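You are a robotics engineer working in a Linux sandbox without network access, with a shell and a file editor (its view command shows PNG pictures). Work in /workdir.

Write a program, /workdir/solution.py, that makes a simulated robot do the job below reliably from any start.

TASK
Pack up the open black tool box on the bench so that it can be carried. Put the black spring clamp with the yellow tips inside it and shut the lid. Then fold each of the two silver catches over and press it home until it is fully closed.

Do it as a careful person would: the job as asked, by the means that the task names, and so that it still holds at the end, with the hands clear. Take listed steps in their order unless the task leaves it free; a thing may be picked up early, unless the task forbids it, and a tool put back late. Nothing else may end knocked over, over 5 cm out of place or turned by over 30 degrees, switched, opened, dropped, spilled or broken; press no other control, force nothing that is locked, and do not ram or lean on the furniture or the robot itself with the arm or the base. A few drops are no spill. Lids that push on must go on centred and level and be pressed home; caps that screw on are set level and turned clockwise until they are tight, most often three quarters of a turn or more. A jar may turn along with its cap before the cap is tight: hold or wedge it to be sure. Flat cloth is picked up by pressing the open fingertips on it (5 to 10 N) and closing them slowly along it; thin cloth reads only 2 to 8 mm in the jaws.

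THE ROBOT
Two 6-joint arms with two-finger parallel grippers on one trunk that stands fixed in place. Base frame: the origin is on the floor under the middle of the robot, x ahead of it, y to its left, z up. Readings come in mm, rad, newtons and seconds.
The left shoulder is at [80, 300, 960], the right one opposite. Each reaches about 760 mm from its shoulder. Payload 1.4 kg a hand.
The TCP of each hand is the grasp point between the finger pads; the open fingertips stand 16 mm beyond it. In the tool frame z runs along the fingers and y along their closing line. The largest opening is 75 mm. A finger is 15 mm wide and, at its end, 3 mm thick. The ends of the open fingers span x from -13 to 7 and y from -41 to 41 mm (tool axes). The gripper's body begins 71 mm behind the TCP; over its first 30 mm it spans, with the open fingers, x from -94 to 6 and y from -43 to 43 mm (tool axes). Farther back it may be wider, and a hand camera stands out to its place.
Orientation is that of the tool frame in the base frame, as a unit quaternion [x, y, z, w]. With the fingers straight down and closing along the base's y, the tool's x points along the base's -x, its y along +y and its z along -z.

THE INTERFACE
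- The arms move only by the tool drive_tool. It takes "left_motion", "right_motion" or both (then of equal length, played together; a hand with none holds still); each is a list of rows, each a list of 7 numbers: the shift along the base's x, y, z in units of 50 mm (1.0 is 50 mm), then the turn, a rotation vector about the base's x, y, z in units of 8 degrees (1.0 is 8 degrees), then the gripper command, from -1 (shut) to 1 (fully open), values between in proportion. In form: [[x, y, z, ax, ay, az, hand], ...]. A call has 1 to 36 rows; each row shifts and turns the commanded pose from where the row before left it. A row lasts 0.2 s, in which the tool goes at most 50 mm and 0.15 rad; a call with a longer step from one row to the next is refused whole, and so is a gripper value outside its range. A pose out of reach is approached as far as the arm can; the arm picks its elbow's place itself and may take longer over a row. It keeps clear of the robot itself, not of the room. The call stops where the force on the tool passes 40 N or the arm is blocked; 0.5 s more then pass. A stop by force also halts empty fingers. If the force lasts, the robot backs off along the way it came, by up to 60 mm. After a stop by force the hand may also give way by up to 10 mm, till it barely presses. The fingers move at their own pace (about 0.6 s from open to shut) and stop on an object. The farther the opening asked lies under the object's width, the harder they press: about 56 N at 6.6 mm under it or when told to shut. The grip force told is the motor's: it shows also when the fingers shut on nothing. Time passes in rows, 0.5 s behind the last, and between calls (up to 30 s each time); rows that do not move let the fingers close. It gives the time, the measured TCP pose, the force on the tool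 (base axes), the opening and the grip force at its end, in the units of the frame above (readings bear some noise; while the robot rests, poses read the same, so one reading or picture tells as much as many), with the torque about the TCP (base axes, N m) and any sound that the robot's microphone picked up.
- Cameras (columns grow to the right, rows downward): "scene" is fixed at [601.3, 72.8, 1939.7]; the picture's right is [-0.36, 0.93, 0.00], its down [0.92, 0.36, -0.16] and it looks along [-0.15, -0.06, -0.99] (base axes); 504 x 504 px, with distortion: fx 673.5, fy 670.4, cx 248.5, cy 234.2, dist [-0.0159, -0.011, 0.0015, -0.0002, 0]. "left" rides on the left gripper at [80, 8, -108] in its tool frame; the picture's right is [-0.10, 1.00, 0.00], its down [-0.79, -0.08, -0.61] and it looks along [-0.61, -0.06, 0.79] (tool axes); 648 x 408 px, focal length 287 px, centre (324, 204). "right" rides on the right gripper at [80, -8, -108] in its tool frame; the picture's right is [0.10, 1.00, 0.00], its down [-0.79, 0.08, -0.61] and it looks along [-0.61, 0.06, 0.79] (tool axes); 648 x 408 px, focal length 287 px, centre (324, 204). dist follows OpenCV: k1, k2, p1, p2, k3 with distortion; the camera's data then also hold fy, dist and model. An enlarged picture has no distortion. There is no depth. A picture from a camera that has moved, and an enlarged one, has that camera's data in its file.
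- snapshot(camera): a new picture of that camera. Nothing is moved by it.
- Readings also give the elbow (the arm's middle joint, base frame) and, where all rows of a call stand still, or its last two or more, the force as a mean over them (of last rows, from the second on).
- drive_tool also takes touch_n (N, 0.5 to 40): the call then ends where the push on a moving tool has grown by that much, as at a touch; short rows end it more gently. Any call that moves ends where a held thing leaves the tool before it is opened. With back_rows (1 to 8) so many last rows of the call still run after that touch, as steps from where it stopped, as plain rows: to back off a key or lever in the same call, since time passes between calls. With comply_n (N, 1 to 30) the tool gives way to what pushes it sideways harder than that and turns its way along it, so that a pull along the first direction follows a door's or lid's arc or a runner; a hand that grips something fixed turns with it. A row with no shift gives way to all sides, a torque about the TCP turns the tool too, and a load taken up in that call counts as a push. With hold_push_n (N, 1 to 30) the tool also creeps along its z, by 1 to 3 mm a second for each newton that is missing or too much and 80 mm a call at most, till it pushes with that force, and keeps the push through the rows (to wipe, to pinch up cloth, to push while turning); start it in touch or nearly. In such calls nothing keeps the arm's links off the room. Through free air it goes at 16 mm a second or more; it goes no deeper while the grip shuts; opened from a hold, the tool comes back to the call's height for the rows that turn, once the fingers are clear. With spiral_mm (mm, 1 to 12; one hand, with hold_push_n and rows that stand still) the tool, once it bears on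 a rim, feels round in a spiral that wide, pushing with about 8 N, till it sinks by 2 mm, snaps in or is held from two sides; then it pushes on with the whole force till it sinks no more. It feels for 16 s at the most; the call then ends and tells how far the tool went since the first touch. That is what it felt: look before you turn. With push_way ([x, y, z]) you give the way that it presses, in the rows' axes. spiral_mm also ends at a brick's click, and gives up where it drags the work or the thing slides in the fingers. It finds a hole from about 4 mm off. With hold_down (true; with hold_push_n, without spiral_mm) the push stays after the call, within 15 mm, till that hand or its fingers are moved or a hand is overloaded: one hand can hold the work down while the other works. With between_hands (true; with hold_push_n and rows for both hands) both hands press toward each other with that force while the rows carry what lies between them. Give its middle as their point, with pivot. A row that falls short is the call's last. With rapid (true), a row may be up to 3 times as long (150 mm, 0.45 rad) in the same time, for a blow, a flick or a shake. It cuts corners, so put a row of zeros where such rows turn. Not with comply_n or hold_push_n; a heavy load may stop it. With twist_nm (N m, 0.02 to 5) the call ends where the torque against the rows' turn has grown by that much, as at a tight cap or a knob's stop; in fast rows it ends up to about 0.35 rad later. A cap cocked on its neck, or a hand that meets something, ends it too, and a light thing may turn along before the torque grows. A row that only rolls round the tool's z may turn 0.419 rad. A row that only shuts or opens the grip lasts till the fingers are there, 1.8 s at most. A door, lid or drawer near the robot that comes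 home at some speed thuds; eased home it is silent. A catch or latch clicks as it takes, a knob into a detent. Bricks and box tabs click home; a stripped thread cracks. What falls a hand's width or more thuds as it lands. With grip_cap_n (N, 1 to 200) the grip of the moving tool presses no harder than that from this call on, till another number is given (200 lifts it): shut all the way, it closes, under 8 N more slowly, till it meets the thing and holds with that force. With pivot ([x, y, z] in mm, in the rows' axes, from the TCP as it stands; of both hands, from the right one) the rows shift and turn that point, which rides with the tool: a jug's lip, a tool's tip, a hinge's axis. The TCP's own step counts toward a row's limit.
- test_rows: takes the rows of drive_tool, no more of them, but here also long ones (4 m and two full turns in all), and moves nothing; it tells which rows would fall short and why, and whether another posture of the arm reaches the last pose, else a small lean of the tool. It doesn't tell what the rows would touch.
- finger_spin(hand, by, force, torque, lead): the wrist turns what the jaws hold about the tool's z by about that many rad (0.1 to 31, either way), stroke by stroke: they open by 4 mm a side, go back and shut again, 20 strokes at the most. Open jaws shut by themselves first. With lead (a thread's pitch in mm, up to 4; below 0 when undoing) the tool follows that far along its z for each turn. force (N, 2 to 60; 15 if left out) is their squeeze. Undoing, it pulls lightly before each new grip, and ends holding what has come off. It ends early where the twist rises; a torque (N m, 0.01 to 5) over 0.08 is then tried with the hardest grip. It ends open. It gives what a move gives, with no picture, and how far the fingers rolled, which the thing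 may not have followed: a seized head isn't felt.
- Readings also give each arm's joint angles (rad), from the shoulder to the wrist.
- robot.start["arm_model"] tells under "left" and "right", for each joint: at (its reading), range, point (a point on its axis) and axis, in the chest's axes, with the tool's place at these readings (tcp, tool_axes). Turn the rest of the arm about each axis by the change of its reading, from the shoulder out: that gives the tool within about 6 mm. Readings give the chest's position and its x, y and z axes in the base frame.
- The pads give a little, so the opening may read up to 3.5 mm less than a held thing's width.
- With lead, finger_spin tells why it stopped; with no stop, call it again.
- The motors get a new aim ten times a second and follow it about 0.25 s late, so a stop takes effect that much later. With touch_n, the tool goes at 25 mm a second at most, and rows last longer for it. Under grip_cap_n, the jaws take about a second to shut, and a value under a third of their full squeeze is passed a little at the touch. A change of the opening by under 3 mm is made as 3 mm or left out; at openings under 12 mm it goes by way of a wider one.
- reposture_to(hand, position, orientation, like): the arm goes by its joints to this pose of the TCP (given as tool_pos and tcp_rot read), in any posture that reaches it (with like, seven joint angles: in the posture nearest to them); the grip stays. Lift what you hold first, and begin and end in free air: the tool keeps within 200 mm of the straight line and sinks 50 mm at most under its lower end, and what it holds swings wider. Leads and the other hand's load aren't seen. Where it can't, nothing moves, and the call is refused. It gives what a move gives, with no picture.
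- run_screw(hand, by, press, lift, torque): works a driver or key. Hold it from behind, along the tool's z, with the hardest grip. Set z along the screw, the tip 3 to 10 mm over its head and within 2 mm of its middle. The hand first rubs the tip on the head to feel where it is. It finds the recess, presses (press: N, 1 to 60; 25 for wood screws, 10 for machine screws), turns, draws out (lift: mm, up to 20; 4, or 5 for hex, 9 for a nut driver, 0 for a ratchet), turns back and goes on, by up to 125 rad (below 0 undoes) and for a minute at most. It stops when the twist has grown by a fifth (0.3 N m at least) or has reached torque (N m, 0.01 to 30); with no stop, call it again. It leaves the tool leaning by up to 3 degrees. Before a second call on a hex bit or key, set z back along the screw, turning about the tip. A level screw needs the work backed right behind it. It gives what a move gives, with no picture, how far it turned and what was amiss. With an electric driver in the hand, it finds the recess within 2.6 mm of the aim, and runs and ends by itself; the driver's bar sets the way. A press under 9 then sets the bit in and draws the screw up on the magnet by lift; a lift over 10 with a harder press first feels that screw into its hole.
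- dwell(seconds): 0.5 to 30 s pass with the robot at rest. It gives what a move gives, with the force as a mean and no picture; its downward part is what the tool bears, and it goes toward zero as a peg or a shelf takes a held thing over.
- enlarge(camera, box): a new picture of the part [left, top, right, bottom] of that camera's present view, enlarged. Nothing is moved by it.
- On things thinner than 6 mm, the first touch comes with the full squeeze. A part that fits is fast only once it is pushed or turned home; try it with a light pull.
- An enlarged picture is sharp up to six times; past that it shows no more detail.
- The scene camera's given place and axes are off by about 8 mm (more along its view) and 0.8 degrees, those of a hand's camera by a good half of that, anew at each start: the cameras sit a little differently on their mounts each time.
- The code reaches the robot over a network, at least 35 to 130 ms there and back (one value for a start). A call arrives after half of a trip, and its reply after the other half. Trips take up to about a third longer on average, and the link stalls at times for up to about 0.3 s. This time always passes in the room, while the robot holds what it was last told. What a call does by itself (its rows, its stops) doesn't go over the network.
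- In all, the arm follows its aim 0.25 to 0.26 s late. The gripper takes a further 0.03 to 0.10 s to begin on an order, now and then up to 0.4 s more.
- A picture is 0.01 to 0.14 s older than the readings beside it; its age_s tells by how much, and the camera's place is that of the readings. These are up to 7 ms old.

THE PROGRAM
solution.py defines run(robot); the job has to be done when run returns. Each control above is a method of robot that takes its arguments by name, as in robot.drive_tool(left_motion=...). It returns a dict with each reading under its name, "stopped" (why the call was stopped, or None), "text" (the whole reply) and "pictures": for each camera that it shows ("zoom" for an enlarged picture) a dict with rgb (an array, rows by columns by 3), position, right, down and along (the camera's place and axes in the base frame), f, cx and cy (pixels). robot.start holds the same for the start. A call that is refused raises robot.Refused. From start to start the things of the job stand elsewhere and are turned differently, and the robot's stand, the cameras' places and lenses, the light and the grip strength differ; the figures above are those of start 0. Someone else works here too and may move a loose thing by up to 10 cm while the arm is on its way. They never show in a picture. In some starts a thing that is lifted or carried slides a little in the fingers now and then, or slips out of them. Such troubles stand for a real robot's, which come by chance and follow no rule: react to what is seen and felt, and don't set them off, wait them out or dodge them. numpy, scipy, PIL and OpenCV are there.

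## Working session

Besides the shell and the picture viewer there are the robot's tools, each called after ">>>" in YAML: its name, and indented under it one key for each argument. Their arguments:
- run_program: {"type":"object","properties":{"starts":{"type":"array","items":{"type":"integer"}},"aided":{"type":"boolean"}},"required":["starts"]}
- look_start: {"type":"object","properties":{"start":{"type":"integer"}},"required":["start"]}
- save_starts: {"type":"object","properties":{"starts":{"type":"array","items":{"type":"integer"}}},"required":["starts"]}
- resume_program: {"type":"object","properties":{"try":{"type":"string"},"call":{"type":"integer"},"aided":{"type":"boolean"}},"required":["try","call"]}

Start 0 reads:
clock: 0.0
left_tool_pos: [396.9, 302.9, 885.2]
left_tcp_rot: [0.0, 1.0, 0.003, 0.0]
left_force: [0.4, 1.8, -0.4]
left_wrist_torque: [0.03, 0.03, 0.02]
left_grip_width: 74.9
left_grasp_force: 0.0
left_joint angles: [-0.005, 0.464, 0.0, 1.63, 1.047, 1.578, -0.003]
left_elbow: [198.1, 301.0, 1196.0]
right_tool_pos: [306.0, -302.4, 884.0]
right_tcp_rot: [0.001, 1.0, -0.003, 0.001]
right_force: [0.1, -0.9, 0.1]
right_wrist_torque: [-0.04, -0.03, 0.06]
right_grip_width: 74.9
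right_grasp_force: 0.1
right_joint angles: [-0.005, 0.14, 0.0, 2.066, 0.935, 1.576, -0.003]
right_elbow: [117.0, -300.0, 1221.1]
chest position: [0.1, -0.1, 959.9]
chest axes: [[1.0, 0.0, 0.0], [0.0, 1.0, 0.0], [0.0, 0.0, 1.0]]
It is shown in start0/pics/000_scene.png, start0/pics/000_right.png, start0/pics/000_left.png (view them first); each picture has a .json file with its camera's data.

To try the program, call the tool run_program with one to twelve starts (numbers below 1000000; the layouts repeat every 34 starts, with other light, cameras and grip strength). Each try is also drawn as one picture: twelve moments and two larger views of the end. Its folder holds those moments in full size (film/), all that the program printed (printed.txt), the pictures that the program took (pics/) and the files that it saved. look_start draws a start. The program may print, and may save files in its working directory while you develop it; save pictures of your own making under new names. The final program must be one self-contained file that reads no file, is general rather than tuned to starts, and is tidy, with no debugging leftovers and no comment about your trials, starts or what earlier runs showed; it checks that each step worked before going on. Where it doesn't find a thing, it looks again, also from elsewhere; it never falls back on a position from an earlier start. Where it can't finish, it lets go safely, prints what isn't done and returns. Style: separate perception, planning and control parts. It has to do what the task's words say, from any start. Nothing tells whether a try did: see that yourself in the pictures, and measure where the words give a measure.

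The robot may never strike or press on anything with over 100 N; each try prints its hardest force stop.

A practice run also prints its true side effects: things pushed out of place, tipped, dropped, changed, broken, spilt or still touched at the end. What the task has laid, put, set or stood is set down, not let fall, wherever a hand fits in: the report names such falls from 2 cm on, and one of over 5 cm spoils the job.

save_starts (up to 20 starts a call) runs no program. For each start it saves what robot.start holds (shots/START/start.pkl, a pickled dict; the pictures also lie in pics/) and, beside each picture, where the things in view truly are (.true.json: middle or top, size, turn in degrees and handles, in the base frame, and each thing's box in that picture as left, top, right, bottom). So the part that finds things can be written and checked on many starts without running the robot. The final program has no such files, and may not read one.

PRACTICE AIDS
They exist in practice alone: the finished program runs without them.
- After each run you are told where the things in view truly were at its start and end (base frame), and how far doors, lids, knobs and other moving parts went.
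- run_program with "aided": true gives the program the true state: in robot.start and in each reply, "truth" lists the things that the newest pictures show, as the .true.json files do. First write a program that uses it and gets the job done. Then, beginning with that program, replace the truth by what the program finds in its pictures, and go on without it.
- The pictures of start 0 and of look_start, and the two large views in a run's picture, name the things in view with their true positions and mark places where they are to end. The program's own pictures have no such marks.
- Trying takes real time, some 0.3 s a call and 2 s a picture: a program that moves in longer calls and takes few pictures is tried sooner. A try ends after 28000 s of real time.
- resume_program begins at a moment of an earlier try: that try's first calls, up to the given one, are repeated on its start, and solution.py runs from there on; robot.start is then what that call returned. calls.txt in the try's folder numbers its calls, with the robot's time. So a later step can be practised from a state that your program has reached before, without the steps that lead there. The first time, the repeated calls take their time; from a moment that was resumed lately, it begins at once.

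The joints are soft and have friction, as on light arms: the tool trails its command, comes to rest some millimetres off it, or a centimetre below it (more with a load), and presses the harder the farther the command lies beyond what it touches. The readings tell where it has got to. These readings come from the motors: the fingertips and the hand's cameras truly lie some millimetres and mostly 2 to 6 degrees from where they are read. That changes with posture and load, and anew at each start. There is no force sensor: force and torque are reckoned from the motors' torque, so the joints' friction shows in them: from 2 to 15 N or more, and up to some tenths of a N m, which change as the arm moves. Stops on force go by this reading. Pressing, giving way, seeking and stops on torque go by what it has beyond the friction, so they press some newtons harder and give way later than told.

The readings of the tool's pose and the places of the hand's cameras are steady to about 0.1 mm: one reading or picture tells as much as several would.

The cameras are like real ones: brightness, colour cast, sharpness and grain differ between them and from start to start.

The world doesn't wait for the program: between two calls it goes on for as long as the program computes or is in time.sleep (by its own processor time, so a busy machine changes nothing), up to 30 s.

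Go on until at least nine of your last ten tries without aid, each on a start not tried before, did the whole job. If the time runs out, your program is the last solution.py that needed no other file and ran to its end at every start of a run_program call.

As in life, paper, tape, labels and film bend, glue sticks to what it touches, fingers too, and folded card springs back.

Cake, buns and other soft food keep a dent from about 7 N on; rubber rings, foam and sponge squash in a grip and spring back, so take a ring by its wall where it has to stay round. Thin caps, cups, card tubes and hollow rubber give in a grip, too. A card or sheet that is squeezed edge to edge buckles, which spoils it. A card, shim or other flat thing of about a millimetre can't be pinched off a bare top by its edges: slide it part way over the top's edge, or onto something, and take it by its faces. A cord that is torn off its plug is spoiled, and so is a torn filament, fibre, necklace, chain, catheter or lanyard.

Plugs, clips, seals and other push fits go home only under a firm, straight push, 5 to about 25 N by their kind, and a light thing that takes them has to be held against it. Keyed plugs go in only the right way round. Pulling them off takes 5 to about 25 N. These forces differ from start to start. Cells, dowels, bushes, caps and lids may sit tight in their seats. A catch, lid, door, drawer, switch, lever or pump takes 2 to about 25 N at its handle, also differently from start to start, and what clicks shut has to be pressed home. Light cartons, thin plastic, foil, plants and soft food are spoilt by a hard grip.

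```bash
cd /workdir; ls -laR . | head -50; cat start0/pics/*.json; nproc; free -g; python3 -V; pip list 2>/dev/null
```

```text
.:
total 16
drwxr-xr-x  4 agent agent 4096 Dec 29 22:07 .
drwxr-xr-x 22 root  root  4096 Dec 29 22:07 ..
drwxr-xr-x  2 agent agent 4096 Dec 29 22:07 pics
drwxr-xr-x  3 agent agent 4096 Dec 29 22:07 start0

./pics:
total 8
drwxr-xr-x 2 agent agent 4096 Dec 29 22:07 .
drwxr-xr-x 4 agent agent 4096 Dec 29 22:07 ..

./start0:
total 12
drwxr-xr-x 3 agent agent 4096 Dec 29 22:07 .
drwxr-xr-x 4 agent agent 4096 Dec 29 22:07 ..
drwxr-xr-x 2 agent agent 4096 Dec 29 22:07 pics

./start0/pics:
total 992
drwxr-xr-x 2 agent agent   4096 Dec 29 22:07 .
drwxr-xr-x 3 agent agent   4096 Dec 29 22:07 ..
-rw-r--r-- 1 agent agent    195 Jan  1  1970 000_left.json
-rw-r--r-- 1 agent agent 284556 Jan  1  1970 000_left.png
-rw-r--r-- 1 agent agent    197 Jan  1  1970 000_right.json
-rw-r--r-- 1 agent agent 340363 Jan  1  1970 000_right.png
-rw-r--r-- 1 agent agent    273 Jan  1  1970 000_scene.json
-rw-r--r-- 1 agent agent 362723 Jan  1  1970 000_scene.png
{"position": [316.5, 310.3, 993.3], "right": [0.0984, 0.9952, 0.0078], "down": [0.7872, -0.0826, 0.6111], "along": [0.6089, -0.054, -0.7915], "f": 287.1, "cx": 324.0, "cy": 204.0, "age_s": 0.101}{"position": [227.1, -309.0, 991.3], "right": [-0.0938, 0.9956, -0.0048], "down": [0.7872, 0.0771, 0.6119], "along": [0.6095, 0.0536, -0.7909], "f": 287.1, "cx": 324.0, "cy": 204.0, "age_s": 0.081}{"position": [601.3, 72.8, 1939.7], "right": [-0.3642, 0.9313, 0.0], "down": [0.9199, 0.3598, -0.156], "along": [-0.1453, -0.0568, -0.9878], "f": 673.5, "cx": 248.5, "cy": 234.2, "fy": 670.4, "dist": [-0.0159, -0.011, 0.0015, -0.0002, 0], "model": "radial", "age_s": 0.074}2
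               total        used        free      shared  buff/cache   available
Mem:               3           0           3           0           0           3
Swap:              0           0           0
Python 3.13.15
```

View /workdir/start0/pics/000_scene.png

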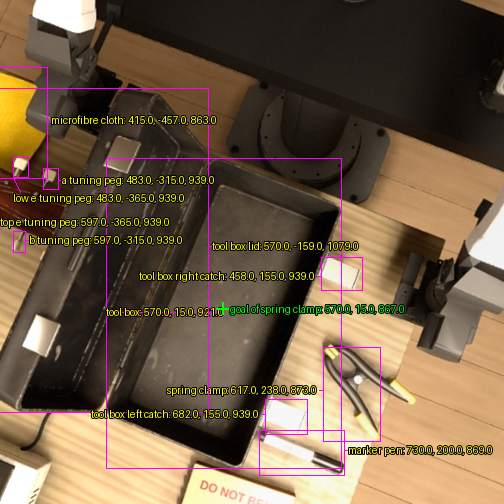

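View /workdir/start0/pics/000_left.png

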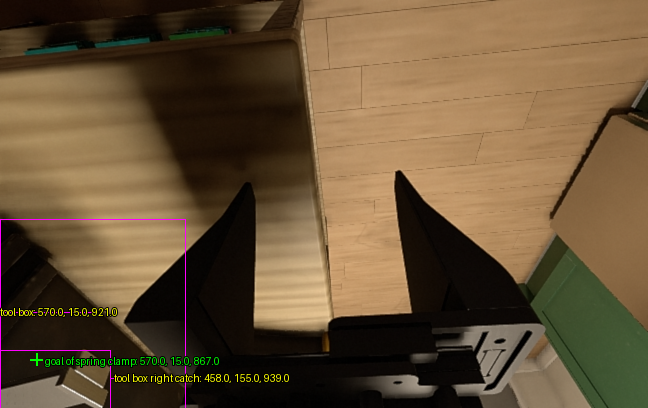

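View /workdir/start0/pics/000_right.png

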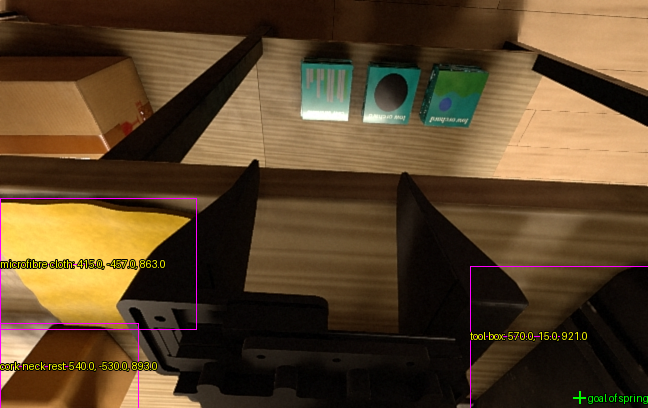

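>>> save_starts:
  starts: [0,1,2,3,4,5,6,7,8,9,10,11,12,13,14,15,16,17,18,19]

```text
shots/0: start.pkl, pics/000_scene.true.json, pics/000_right.true.json, pics/000_left.true.json
shots/1: start.pkl, pics/000_scene.true.json, pics/000_right.true.json, pics/000_left.true.json
shots/2: start.pkl, pics/000_scene.true.json, pics/000_right.true.json, pics/000_left.true.json
shots/3: start.pkl, pics/000_scene.true.json, pics/000_right.true.json, pics/000_left.true.json
shots/4: start.pkl, pics/000_scene.true.json, pics/000_right.true.json, pics/000_left.true.json
shots/5: start.pkl, pics/000_scene.true.json, pics/000_right.true.json, pics/000_left.true.json
shots/6: start.pkl, pics/000_scene.true.json, pics/000_right.true.json, pics/000_left.true.json
shots/7: start.pkl, pics/000_scene.true.json, pics/000_right.true.json, pics/000_left.true.json
shots/8: start.pkl, pics/000_scene.true.json, pics/000_right.true.json, pics/000_left.true.json
shots/9: start.pkl, pics/000_scene.true.json, pics/000_right.true.json, pics/000_left.true.json
shots/10: start.pkl, pics/000_scene.true.json, pics/000_right.true.json, pics/000_left.true.json
shots/11: start.pkl, pics/000_scene.true.json, pics/000_right.true.json, pics/000_left.true.json
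shots/12: start.pkl, pics/000_scene.true.json, pics/000_right.true.json, pics/000_left.true.json
shots/13: start.pkl, pics/000_scene.true.json, pics/000_right.true.json, pics/000_left.true.json
shots/14: start.pkl, pics/000_scene.true.json, pics/000_right.true.json, pics/000_left.true.json
shots/15: start.pkl, pics/000_scene.true.json, pics/000_right.true.json, pics/000_left.true.json
shots/16: start.pkl, pics/000_scene.true.json, pics/000_right.true.json, pics/000_left.true.json
shots/17: start.pkl, pics/000_scene.true.json, pics/000_right.true.json, pics/000_left.true.json
shots/18: start.pkl, pics/000_scene.true.json, pics/000_right.true.json, pics/000_left.true.json
shots/19: start.pkl, pics/000_scene.true.json, pics/000_right.true.json, pics/000_left.true.json
```

>>> look_start:
  start: 1

```text
clock: 0.0
left_tool_pos: [396.8, 302.6, 884.9]
left_tcp_rot: [0.001, 1.0, 0.004, -0.001]
left_force: [0.2, -0.2, 0.7]
left_wrist_torque: [0.01, 0.01, -0.03]
left_grip_width: 75.0
left_grasp_force: 0.1
left_joint angles: [-0.003, 0.468, 0.0, 1.628, 1.047, 1.578, -0.007]
left_elbow: [199.0, 300.1, 1195.8]
right_tool_pos: [290.4, -375.0, 884.6]
right_tcp_rot: [-0.003, 1.0, 0.005, -0.004]
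right_force: [-0.2, 0.7, -0.3]
right_wrist_torque: [0.02, -0.01, 0.02]
right_grip_width: 75.0
right_grasp_force: 0.0
right_joint angles: [-0.271, 0.129, 0.0, 2.079, 0.944, 1.564, -0.278]
right_elbow: [112.1, -314.1, 1222.1]
chest position: [0.1, -0.1, 960.2]
chest axes: [[1.0, 0.0, 0.0], [0.0, 1.0, 0.0], [0.0, 0.0, 1.0]]
pictures: runs/002_start1/pics/000_scene.png, runs/002_start1/pics/000_right.png, runs/002_start1/pics/000_left.png
```

```bash
cd /workdir; ls shots/0 shots/0/pics; cat shots/0/pics/000_scene.true.json; echo; python3 -c "
import pickle
d=pickle.load(open('shots/0/start.pkl','rb'))
for k,v in d.items():
    if k=='pictures':
        for c,p in v.items(): print(c,{a:(b.shape if hasattr(b,'shape') else b) for a,b in p.items()})
    else: print(k,':',v)
"
```

```text
shots/0:
pics
start.pkl

shots/0/pics:
000_left.json
000_left.png
000_left.true.json
000_right.json
000_right.png
000_right.true.json
000_scene.json
000_scene.png
000_scene.true.json
{"time_s": 0.0, "things": [{"name": "spring clamp", "centre": [617.0, 238.0, 873.0], "size": [152.0, 43.0, 23.0], "yaw": -115.0, "tilt": 2, "foot_top_z": [858.0, 887.0], "handles": [[613.0, 280.0, 871.0]], "box": [323, 347, 380, 441]}, {"name": "tool box", "centre": [570.0, 15.0, 921.0], "size": [400.0, 208.0, 123.0], "yaw": 180.0, "tilt": 0, "foot_top_z": [860.0, 983.0], "box": [106, 158, 341, 468]}, {"name": "tool box lid", "centre": [570.0, -159.0, 1079.0], "handles": [[570.0, -152.0, 1189.0]], "moves": "turns", "axis": [1.0, 0.0, 0.0], "pivot": [570.0, -91.0, 984.0], "now": 105.0, "shut_open": [0.0, 105.0], "box": [-14, 88, 208, 412]}, {"name": "tool box left catch", "centre": [682.0, 155.0, 939.0], "handles": [[682.0, 176.0, 929.0]], "moves": "turns", "axis": [-1.0, 0.0, 0.0], "pivot": [682.0, 122.0, 951.0],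 "now": 100.0, "shut_open": [0.0, 100.0], "box": [265, 399, 307, 434]}, {"name": "tool box right catch", "centre": [458.0, 155.0, 939.0], "handles": [[458.0, 176.0, 929.0]], "moves": "turns", "axis": [-1.0, 0.0, 0.0], "pivot": [458.0, 122.0, 951.0], "now": 100.0, "shut_open": [0.0, 100.0], "box": [321, 257, 362, 290]}, {"name": "a tuning peg", "centre": [483.0, -315.0, 939.0], "handles": [[480.0, -315.0, 939.0]], "moves": "turns", "axis": [-1.0, 0.0, 0.0], "pivot": [503.0, -315.0, 939.0], "now": -0.0, "shut_open": [-180.0, 180.0], "box": [43, 168, 58, 189]}, {"name": "microfibre cloth", "centre": [415.0, -457.0, 863.0], "corners": [[340.0, -527.0, 864.0], [487.0, -537.0, 863.0], [494.0, -390.0, 866.0], [347.0, -380.0, 866.0]], "top_z": 866.0, "own_corners": [[487.0, -537.0, 863.0], [494.0, -390.0, 866.0], [347.0, -380.0, 866.0], [340.0, -527.0, 864.0]], "lies_open": 1.0, "box": [-24, 67, 47, 178]}, {"name": "low e tuning peg", "centre": [483.0, -365.0, 939.0], "handles": [[480.0, -365.0, 939.0]], "moves": "turns", "axis": [-1.0, 0.0, 0.0], "pivot": [503.0, -365.0, 939.0], "now": -180.0, "shut_open": [-180.0, 180.0], "box": [13, 157, 28, 177]}, {"name": "b tuning peg", "centre": [597.0, -315.0, 939.0], "handles": [[599.0, -315.0, 939.0]], "moves": "turns", "axis": [1.0, 0.0, 0.0], "pivot": [576.0, -315.0, 939.0], "now": -90.0, "shut_open": [-180.0, 180.0], "box": [13, 231, 25, 252]}, {"name": "top e tuning peg", "centre": [597.0, -365.0, 939.0], "handles": [[599.0, -365.0, 939.0]], "moves": "turns", "axis": [1.0, 0.0, 0.0], "pivot": [576.0, -365.0, 939.0], "now": 0.0, "shut_open": [-180.0, 180.0], "box": [-20, 220, -4, 240]}, {"name": "cork neck rest", "centre": [540.0, -530.0, 893.0], "size": [50.0, 100.0, 67.0], "yaw": 90.0, "tilt": 0, "foot_top_z": [860.0, 927.0]}, {"name":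 "marker pen", "centre": [730.0, 200.0, 869.0], "size": [135.0, 20.0, 18.0], "yaw": 90.0, "tilt": 0, "foot_top_z": [860.0, 878.0], "box": [259, 430, 344, 475]}]}
stopped : None
text : clock: 0.0
left_tool_pos: [396.9, 302.9, 885.2]
left_tcp_rot: [0.0, 1.0, 0.003, 0.0]
left_force: [0.4, 1.8, -0.4]
left_wrist_torque: [0.03, 0.03, 0.02]
left_grip_width: 74.9
left_grasp_force: 0.0
left_joint angles: [-0.005, 0.464, 0.0, 1.63, 1.047, 1.578, -0.003]
left_elbow: [198.1, 301.0, 1196.0]
right_tool_pos: [306.0, -302.4, 884.0]
right_tcp_rot: [0.001, 1.0, -0.003, 0.001]
right_force: [0.1, -0.9, 0.1]
right_wrist_torque: [-0.04, -0.03, 0.06]
right_grip_width: 74.9
right_grasp_force: 0.1
right_joint angles: [-0.005, 0.14, 0.0, 2.066, 0.935, 1.576, -0.003]
right_elbow: [117.0, -300.0, 1221.1]
chest position: [0.1, -0.1, 959.9]
chest axes: [[1.0, 0.0, 0.0], [0.0, 1.0, 0.0], [0.0, 0.0, 1.0]]
clock : 0.0
left_tool_pos : [396.9, 302.9, 885.2]
left_tcp_rot : [0.0, 1.0, 0.003, 0.0]
left_force : [0.4, 1.8, -0.4]
left_wrist_torque : [0.03, 0.03, 0.02]
left_grip_width : 74.9
left_grasp_force : 0.0
left_joint angles : [-0.005, 0.464, 0.0, 1.63, 1.047, 1.578, -0.003]
left_elbow : [198.1, 301.0, 1196.0]
right_tool_pos : [306.0, -302.4, 884.0]
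right_tcp_rot : [0.001, 1.0, -0.003, 0.001]
right_force : [0.1, -0.9, 0.1]
right_wrist_torque : [-0.04, -0.03, 0.06]
right_grip_width : 74.9
right_grasp_force : 0.1
right_joint angles : [-0.005, 0.14, 0.0, 2.066, 0.935, 1.576, -0.003]
right_elbow : [117.0, -300.0, 1221.1]
chest position : [0.1, -0.1, 959.9]
chest axes : [[1.0, 0.0, 0.0], [0.0, 1.0, 0.0], [0.0, 0.0, 1.0]]
scene {'position': (3,), 'right': (3,), 'down': (3,), 'along': (3,), 'f': 673.5, 'cx': 248.5, 'cy': 234.2, 'fy': 670.4, 'dist': (5,), 'model': 'radial', 'age_s': 0.074, 'rgb': (504, 504, 3)}
right {'position': (3,), 'right': (3,), 'down': (3,), 'along': (3,), 'f': 287.1, 'cx': 324.0, 'cy': 204.0, 'age_s': 0.081, 'rgb': (408, 648, 3)}
left {'position': (3,), 'right': (3,), 'down': (3,), 'along': (3,), 'f': 287.1, 'cx': 324.0, 'cy': 204.0, 'age_s': 0.101, 'rgb': (408, 648, 3)}
arm_model : {'left': {'at': [-0.00454, 0.46478, 0.0, 1.62944, 1.04667, 1.57865, -0.00384], 'range': [[-2.58309, 3.01942], [-1.53589, 2.05949], [0.0, 0.0], [0.03491, 3.05433], [-1.53589, 1.53589], [0.03491, 3.10669], [-2.05949, 2.05949]], 'point': [[60.0, 300.0, -40.9], [80.0, 300.1, 0.0], [80.0, 300.1, 0.0], [198.3, 300.6, 236.0], [440.5, 301.7, 165.5], [480.1, 301.9, 91.5], [440.6, 302.0, 56.2]], 'axis': [[0.0, 0.0, -1.0], [-0.0045, 1.0, 0.0], [0.0, 0.0, 0.0], [-0.0045, 1.0, 0.0], [-0.0045, 1.0, 0.0], [1.0, 0.0045, 0.0006], [-0.0006, -0.0078, 1.0]], 'slides': [False, False, False, False, False, False, False], 'tcp': [396.7, 303.0, -74.8], 'tool_axes': [[-1.0, -0.0006, -0.0006], [-0.0006, 1.0, 0.0078], [0.0006, 0.0078, -1.0]]}, 'right': {'at': [-0.00559, 0.13963, 0.0, 2.06577, 0.93497, 1.57551, -0.00367], 'range': [[-2.58309, 3.01942], [-1.53589, 2.05949], [0.0, 0.0], [0.03491, 3.05433], [-1.53589, 1.53589], [0.03491, 3.10669], [-2.05949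, 2.05949]], 'point': [[60.0, -300.0, -40.9], [80.0, -300.1, 0.0], [80.0, -300.1, 0.0], [116.8, -300.3, 261.4], [349.6, -301.6, 164.5], [389.2, -301.9, 90.5], [349.7, -301.8, 55.2]], 'axis': [[0.0, 0.0, 1.0], [0.0056, 1.0, 0.0], [0.0, 0.0, 0.0], [0.0056, 1.0, 0.0], [0.0056, 1.0, 0.0], [-1.0, 0.0056, -0.0012], [0.0012, -0.0048, -1.0]], 'slides': [False, False, False, False, False, False, False], 'tcp': [305.9, -302.3, -75.9], 'tool_axes': [[-1.0, 0.0019, -0.0012], [0.0019, 1.0, -0.0048], [0.0012, -0.0048, -1.0]]}}
```

>>> save_starts:
  starts: [20,21,22,23,24,25,26,27,28,29,30,31,32,33]

```text
shots/20: start.pkl, pics/000_scene.true.json, pics/000_right.true.json, pics/000_left.true.json
shots/21: start.pkl, pics/000_scene.true.json, pics/000_right.true.json, pics/000_left.true.json
shots/22: start.pkl, pics/000_scene.true.json, pics/000_right.true.json, pics/000_left.true.json
shots/23: start.pkl, pics/000_scene.true.json, pics/000_right.true.json, pics/000_left.true.json
shots/24: start.pkl, pics/000_scene.true.json, pics/000_right.true.json, pics/000_left.true.json
shots/25: start.pkl, pics/000_scene.true.json, pics/000_right.true.json, pics/000_left.true.json
shots/26: start.pkl, pics/000_scene.true.json, pics/000_right.true.json, pics/000_left.true.json
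shots/27: start.pkl, pics/000_scene.true.json, pics/000_right.true.json, pics/000_left.true.json
shots/28: start.pkl, pics/000_scene.true.json, pics/000_right.true.json, pics/000_left.true.json
shots/29: start.pkl, pics/000_scene.true.json, pics/000_right.true.json, pics/000_left.true.json
shots/30: start.pkl, pics/000_scene.true.json, pics/000_right.true.json, pics/000_left.true.json
shots/31: start.pkl, pics/000_scene.true.json, pics/000_right.true.json, pics/000_left.true.json
shots/32: start.pkl, pics/000_scene.true.json, pics/000_right.true.json, pics/000_left.true.json
shots/33: start.pkl, pics/000_scene.true.json, pics/000_right.true.json, pics/000_left.true.json
```

```bash
cd /workdir; cat > tab.py <<'E'
import json,pickle,numpy as np,sys
from PIL import Image, ImageDraw
for s in range(34):
    t={x['name']:x for x in json.load(open(f'shots/{s}/pics/000_scene.true.json'))['things']}
    d=pickle.load(open(f'shots/{s}/start.pkl','rb'))
    b=t.get('tool box');c=t.get('spring clamp');l=t.get('tool box lid')
    print(s,'box',b['centre'],b['size'],b['yaw'],'| clamp',c and (c['centre'],c['yaw'],c['size'],c['tilt']),'| lid',l['now'],l['pivot'],'| catch',[t[k]['now'] for k in t if 'catch' in k], '| cam',d['pictures']['scene']['position'], d['left_tool_pos'],d['right_tool_pos'],d['chest position'])
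for k in range(3):
    im=Image.new('RGB',(504*4,504*3))
    for i in range(12):
        s=k*12+i
        if s>33: break
        a=Image.fromarray(pickle.load(open(f'shots/{s}/start.pkl','rb'))['pictures']['scene']['rgb'])
        ImageDraw.Draw(a).text((5,5),str(s),fill=(255,0,0))
        im.paste(a,(504*(i%4),504*(i//4)))
    im.save(f'pics/sheet{k}.png')
E
python3 tab.py
```

```text
0 box [570.0, 15.0, 921.0] [400.0, 208.0, 123.0] 180.0 | clamp ([617.0, 238.0, 873.0], -115.0, [152.0, 43.0, 23.0], 2) | lid 105.0 [570.0, -91.0, 984.0] | catch [100.0, 100.0] | cam [ 601.3   72.8 1939.7] [396.9, 302.9, 885.2] [306.0, -302.4, 884.0] [0.1, -0.1, 959.9]
1 box [520.0, -85.0, 921.0] [400.0, 208.0, 123.0] 180.0 | clamp ([520.0, 127.0, 872.0], 126.0, [152.0, 43.0, 23.0], 2) | lid 105.0 [520.0, -191.0, 984.0] | catch [100.0, 100.0] | cam [ 137.   -79.6 1904.6] [396.8, 302.6, 884.9] [290.4, -375.0, 884.6] [0.1, -0.1, 960.2]
2 box [570.0, 15.0, 921.0] [400.0, 208.0, 123.0] 180.0 | clamp ([620.0, 212.0, 872.0], 98.0, [152.0, 43.0, 23.0], 2) | lid 105.0 [570.0, -91.0, 984.0] | catch [100.0, 100.0] | cam [ 607.2   -2.8 1934.4] [397.7, 299.5, 885.2] [306.8, -302.1, 884.5] [0.1, -0.1, 959.9]
3 box [570.0, 15.0, 921.0] [400.0, 208.0, 123.0] 180.0 | clamp ([568.0, 251.0, 872.0], -12.0, [152.0, 43.0, 23.0], 2) | lid 105.0 [570.0, -91.0, 984.0] | catch [100.0, 100.0] | cam [ 600.3   73.3 1932.4] [396.7, 302.8, 886.0] [306.7, -299.7, 884.6] [0.0, -0.0, 959.9]
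4 box [620.0, 15.0, 921.0] [400.0, 208.0, 123.0] 180.0 | clamp ([571.0, 209.0, 872.0], -6.0, [152.0, 43.0, 23.0], 2) | lid 105.0 [620.0, -91.0, 984.0] | catch [100.0, 100.0] | cam [ 521.   150.  1910.1] [399.1, 300.3, 886.6] [398.4, -299.9, 885.6] [-0.0, -0.1, 960.0]
5 box [520.0, -85.0, 921.0] [400.0, 208.0, 123.0] 180.0 | clamp ([552.0, 118.0, 872.0], 143.0, [152.0, 43.0, 23.0], 2) | lid 105.0 [520.0, -191.0, 984.0] | catch [100.0, 100.0] | cam [ 404.7  277.1 1898.8] [395.5, 302.6, 888.6] [292.6, -375.4, 884.0] [0.1, 0.0, 960.1]
6 box [570.0, -35.0, 921.0] [400.0, 208.0, 123.0] 180.0 | clamp ([545.0, 176.0, 872.0], 148.0, [152.0, 43.0, 23.0], 2) | lid 105.0 [570.0, -141.0, 984.0] | catch [100.0, 100.0] | cam [ 665.2   18.8 1922.3] [398.3, 299.8, 886.1] [307.3, -299.4, 884.2] [-0.1, 0.1, 960.0]
7 box [620.0, 15.0, 921.0] [400.0, 208.0, 123.0] 180.0 | clamp ([642.0, 216.0, 872.0], 77.0, [152.0, 43.0, 23.0], 2) | lid 105.0 [620.0, -91.0, 984.0] | catch [100.0, 100.0] | cam [ 532.1  273.4 1877.8] [396.9, 299.7, 885.8] [398.1, -298.2, 885.2] [0.0, -0.0, 959.8]
8 box [520.0, -35.0, 921.0] [400.0, 208.0, 123.0] 180.0 | clamp ([555.0, 140.0, 872.0], -24.0, [152.0, 43.0, 23.0], 2) | lid 105.0 [520.0, -141.0, 984.0] | catch [100.0, 100.0] | cam [ 195.   -60.9 1883.8] [399.3, 300.2, 885.2] [306.7, -302.3, 884.2] [0.2, -0.0, 960.1]
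9 box [570.0, 15.0, 921.0] [400.0, 208.0, 123.0] 180.0 | clamp ([591.0, 222.0, 872.0], 124.0, [152.0, 43.0, 23.0], 2) | lid 105.0 [570.0, -91.0, 984.0] | catch [100.0, 100.0] | cam [ 585.5  268.2 1894.4] [393.7, 302.7, 892.2] [305.8, -298.7, 884.1] [0.1, -0.0, 960.0]
10 box [570.0, -35.0, 921.0] [400.0, 208.0, 123.0] 180.0 | clamp ([628.0, 196.0, 872.0], 0.0, [152.0, 43.0, 23.0], 2) | lid 105.0 [570.0, -141.0, 984.0] | catch [100.0, 100.0] | cam [ 416.8   59.5 1938.7] [398.3, 302.8, 885.0] [303.0, -299.1, 884.6] [0.1, -0.0, 959.8]
11 box [570.0, -35.0, 921.0] [400.0, 208.0, 123.0] 180.0 | clamp ([626.0, 164.0, 872.0], -8.0, [152.0, 43.0, 23.0], 2) | lid 105.0 [570.0, -141.0, 984.0] | catch [100.0, 100.0] | cam [ 186.5   43.8 1885.3] [395.5, 302.9, 889.9] [306.3, -299.9, 884.5] [-0.1, -0.2, 959.9]
12 box [520.0, -35.0, 921.0] [400.0, 208.0, 123.0] 180.0 | clamp ([497.0, 183.0, 872.0], 137.0, [152.0, 43.0, 23.0], 2) | lid 105.0 [520.0, -141.0, 984.0] | catch [100.0, 100.0] | cam [ 175.8   95.3 1874.2] [397.7, 299.1, 884.5] [303.3, -302.5, 884.5] [0.1, 0.0, 960.1]
13 box [620.0, 15.0, 921.0] [400.0, 208.0, 123.0] 180.0 | clamp ([611.0, 239.0, 872.0], -64.0, [152.0, 43.0, 23.0], 2) | lid 105.0 [620.0, -91.0, 984.0] | catch [100.0, 100.0] | cam [ 505.7  140.1 1919.1] [399.3, 301.1, 887.0] [398.6, -299.3, 885.3] [0.0, 0.1, 959.8]
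14 box [620.0, -35.0, 921.0] [400.0, 208.0, 123.0] 180.0 | clamp ([590.0, 146.0, 872.0], 11.0, [152.0, 43.0, 23.0], 2) | lid 105.0 [620.0, -141.0, 984.0] | catch [100.0, 100.0] | cam [ 219.4   34.4 1861. ] [398.1, 302.7, 886.6] [395.1, -299.6, 886.2] [0.1, -0.0, 960.0]
15 box [520.0, 15.0, 921.0] [400.0, 208.0, 123.0] 180.0 | clamp ([523.0, 221.0, 872.0], 165.0, [152.0, 43.0, 23.0], 2) | lid 105.0 [520.0, -91.0, 984.0] | catch [100.0, 100.0] | cam [ 354.5   81.2 1913.3] [397.4, 299.5, 884.9] [306.3, -298.6, 884.4] [0.0, 0.2, 959.9]
16 box [570.0, -35.0, 921.0] [400.0, 208.0, 123.0] 180.0 | clamp ([597.0, 141.0, 872.0], -160.0, [152.0, 43.0, 23.0], 2) | lid 105.0 [570.0, -141.0, 984.0] | catch [100.0, 100.0] | cam [ 249.2   -9.1 1908.9] [397.7, 303.5, 885.8] [306.8, -302.5, 884.1] [0.0, -0.1, 960.0]
17 box [570.0, 15.0, 921.0] [400.0, 208.0, 123.0] 180.0 | clamp ([521.0, 219.0, 872.0], 30.0, [152.0, 43.0, 23.0], 2) | lid 105.0 [570.0, -91.0, 984.0] | catch [100.0, 100.0] | cam [ 264.4   21.3 1914.5] [398.0, 302.9, 885.4] [303.4, -301.8, 884.7] [-0.0, -0.1, 960.1]
18 box [620.0, -35.0, 921.0] [400.0, 208.0, 123.0] 180.0 | clamp ([641.0, 174.0, 872.0], 8.0, [152.0, 43.0, 23.0], 2) | lid 105.0 [620.0, -141.0, 984.0] | catch [100.0, 100.0] | cam [ 852.    40.  1850.7] [397.2, 301.1, 886.8] [398.5, -302.7, 885.8] [-0.1, 0.1, 960.0]
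19 box [620.0, 15.0, 921.0] [400.0, 208.0, 123.0] 180.0 | clamp ([674.0, 254.0, 873.0], -176.0, [152.0, 43.0, 23.0], 3) | lid 105.0 [620.0, -91.0, 984.0] | catch [100.0, 100.0] | cam [ 235.4   80.4 1863.2] [395.3, 299.4, 885.6] [398.0, -299.7, 885.5] [-0.1, -0.0, 960.0]
20 box [620.0, -35.0, 921.0] [400.0, 208.0, 123.0] 180.0 | clamp ([609.0, 168.0, 872.0], -74.0, [152.0, 43.0, 23.0], 2) | lid 105.0 [620.0, -141.0, 984.0] | catch [100.0, 100.0] | cam [ 688.9  185.2 1889.4] [396.7, 299.3, 886.5] [398.2, -303.0, 886.0] [-0.0, -0.0, 960.0]
21 box [570.0, -35.0, 921.0] [400.0, 208.0, 123.0] 180.0 | clamp ([650.0, 173.0, 872.0], 85.0, [152.0, 43.0, 23.0], 2) | lid 105.0 [570.0, -141.0, 984.0] | catch [100.0, 100.0] | cam [ 348.5  129.3 1921. ] [393.7, 301.7, 889.1] [306.6, -302.1, 884.3] [0.0, 0.2, 959.8]
22 box [520.0, -35.0, 921.0] [400.0, 208.0, 123.0] 180.0 | clamp ([474.0, 155.0, 872.0], 15.0, [152.0, 43.0, 23.0], 2) | lid 105.0 [520.0, -141.0, 984.0] | catch [100.0, 100.0] | cam [ 418.6  -71.  1918.8] [398.9, 298.8, 884.3] [307.6, -303.0, 884.4] [0.1, 0.0, 959.9]
23 box [520.0, 15.0, 921.0] [400.0, 208.0, 123.0] 180.0 | clamp ([579.0, 223.0, 872.0], -155.0, [152.0, 43.0, 23.0], 2) | lid 105.0 [520.0, -91.0, 984.0] | catch [100.0, 100.0] | cam [ 380.     4.3 1918.4] [398.2, 300.3, 886.6] [308.1, -297.6, 884.7] [-0.0, -0.1, 960.1]
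24 box [570.0, -85.0, 921.0] [400.0, 208.0, 123.0] 180.0 | clamp ([531.0, 160.0, 872.0], 156.0, [152.0, 43.0, 23.0], 2) | lid 105.0 [570.0, -191.0, 984.0] | catch [100.0, 100.0] | cam [ 287.3  -64.1 1952.2] [399.3, 299.0, 884.5] [292.8, -378.4, 884.4] [-0.1, -0.2, 960.0]
25 box [520.0, -85.0, 921.0] [400.0, 208.0, 123.0] 180.0 | clamp ([487.0, 75.0, 872.0], 178.0, [152.0, 43.0, 23.0], 2) | lid 105.0 [520.0, -191.0, 984.0] | catch [100.0, 100.0] | cam [ 748.5 -104.8 1899.4] [397.4, 300.4, 884.3] [290.5, -377.1, 884.1] [0.0, 0.1, 960.0]
26 box [520.0, 15.0, 921.0] [400.0, 208.0, 123.0] 180.0 | clamp ([481.0, 208.0, 872.0], 95.0, [152.0, 43.0, 23.0], 2) | lid 105.0 [520.0, -91.0, 984.0] | catch [100.0, 100.0] | cam [ 245.2   57.4 1894.9] [397.8, 297.8, 885.1] [307.1, -299.1, 884.4] [-0.0, -0.0, 960.1]
27 box [520.0, -35.0, 921.0] [400.0, 208.0, 123.0] 180.0 | clamp ([480.0, 186.0, 872.0], 160.0, [152.0, 43.0, 23.0], 2) | lid 105.0 [520.0, -141.0, 984.0] | catch [100.0, 100.0] | cam [ 256.4  -51.8 1898. ] [398.9, 300.9, 885.7] [308.5, -298.3, 884.3] [-0.1, -0.0, 959.9]
28 box [620.0, -85.0, 921.0] [400.0, 208.0, 123.0] 180.0 | clamp ([656.0, 115.0, 872.0], -3.0, [152.0, 43.0, 23.0], 2) | lid 105.0 [620.0, -191.0, 984.0] | catch [100.0, 100.0] | cam [ 488.6   88.2 1960. ] [393.8, 297.6, 891.2] [375.9, -406.5, 885.6] [0.0, -0.0, 959.9]
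29 box [520.0, -85.0, 921.0] [400.0, 208.0, 123.0] 180.0 | clamp ([559.0, 117.0, 872.0], -54.0, [152.0, 43.0, 23.0], 2) | lid 105.0 [520.0, -191.0, 984.0] | catch [100.0, 100.0] | cam [ 339.5  296.1 1882. ] [397.1, 298.9, 885.0] [293.1, -378.3, 884.4] [-0.1, -0.1, 959.9]
30 box [570.0, 15.0, 921.0] [400.0, 208.0, 123.0] 180.0 | clamp ([551.0, 242.0, 872.0], 135.0, [152.0, 43.0, 23.0], 2) | lid 105.0 [570.0, -91.0, 984.0] | catch [100.0, 100.0] | cam [ 450.6   63.7 1942.4] [398.4, 302.4, 885.4] [307.0, -298.6, 884.2] [-0.1, -0.1, 960.0]
31 box [620.0, 15.0, 921.0] [400.0, 208.0, 123.0] 180.0 | clamp ([601.0, 218.0, 872.0], -69.0, [152.0, 43.0, 23.0], 2) | lid 105.0 [620.0, -91.0, 984.0] | catch [100.0, 100.0] | cam [ 370.   250.2 1868.1] [397.9, 299.7, 885.3] [396.2, -299.7, 885.1] [0.1, -0.1, 959.9]
32 box [520.0, -85.0, 921.0] [400.0, 208.0, 123.0] 180.0 | clamp ([574.0, 113.0, 872.0], -173.0, [152.0, 43.0, 23.0], 2) | lid 105.0 [520.0, -191.0, 984.0] | catch [100.0, 100.0] | cam [ 525.8   54.  1948.8] [397.2, 303.1, 885.0] [293.1, -377.6, 884.5] [0.0, 0.1, 960.1]
33 box [520.0, -85.0, 921.0] [400.0, 208.0, 123.0] 180.0 | clamp ([476.0, 141.0, 872.0], 30.0, [152.0, 43.0, 23.0], 2) | lid 105.0 [520.0, -191.0, 984.0] | catch [100.0, 100.0] | cam [ 371.    30.1 1953. ] [397.3, 302.4, 885.2] [292.1, -378.5, 884.1] [0.1, 0.1, 959.9]
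```

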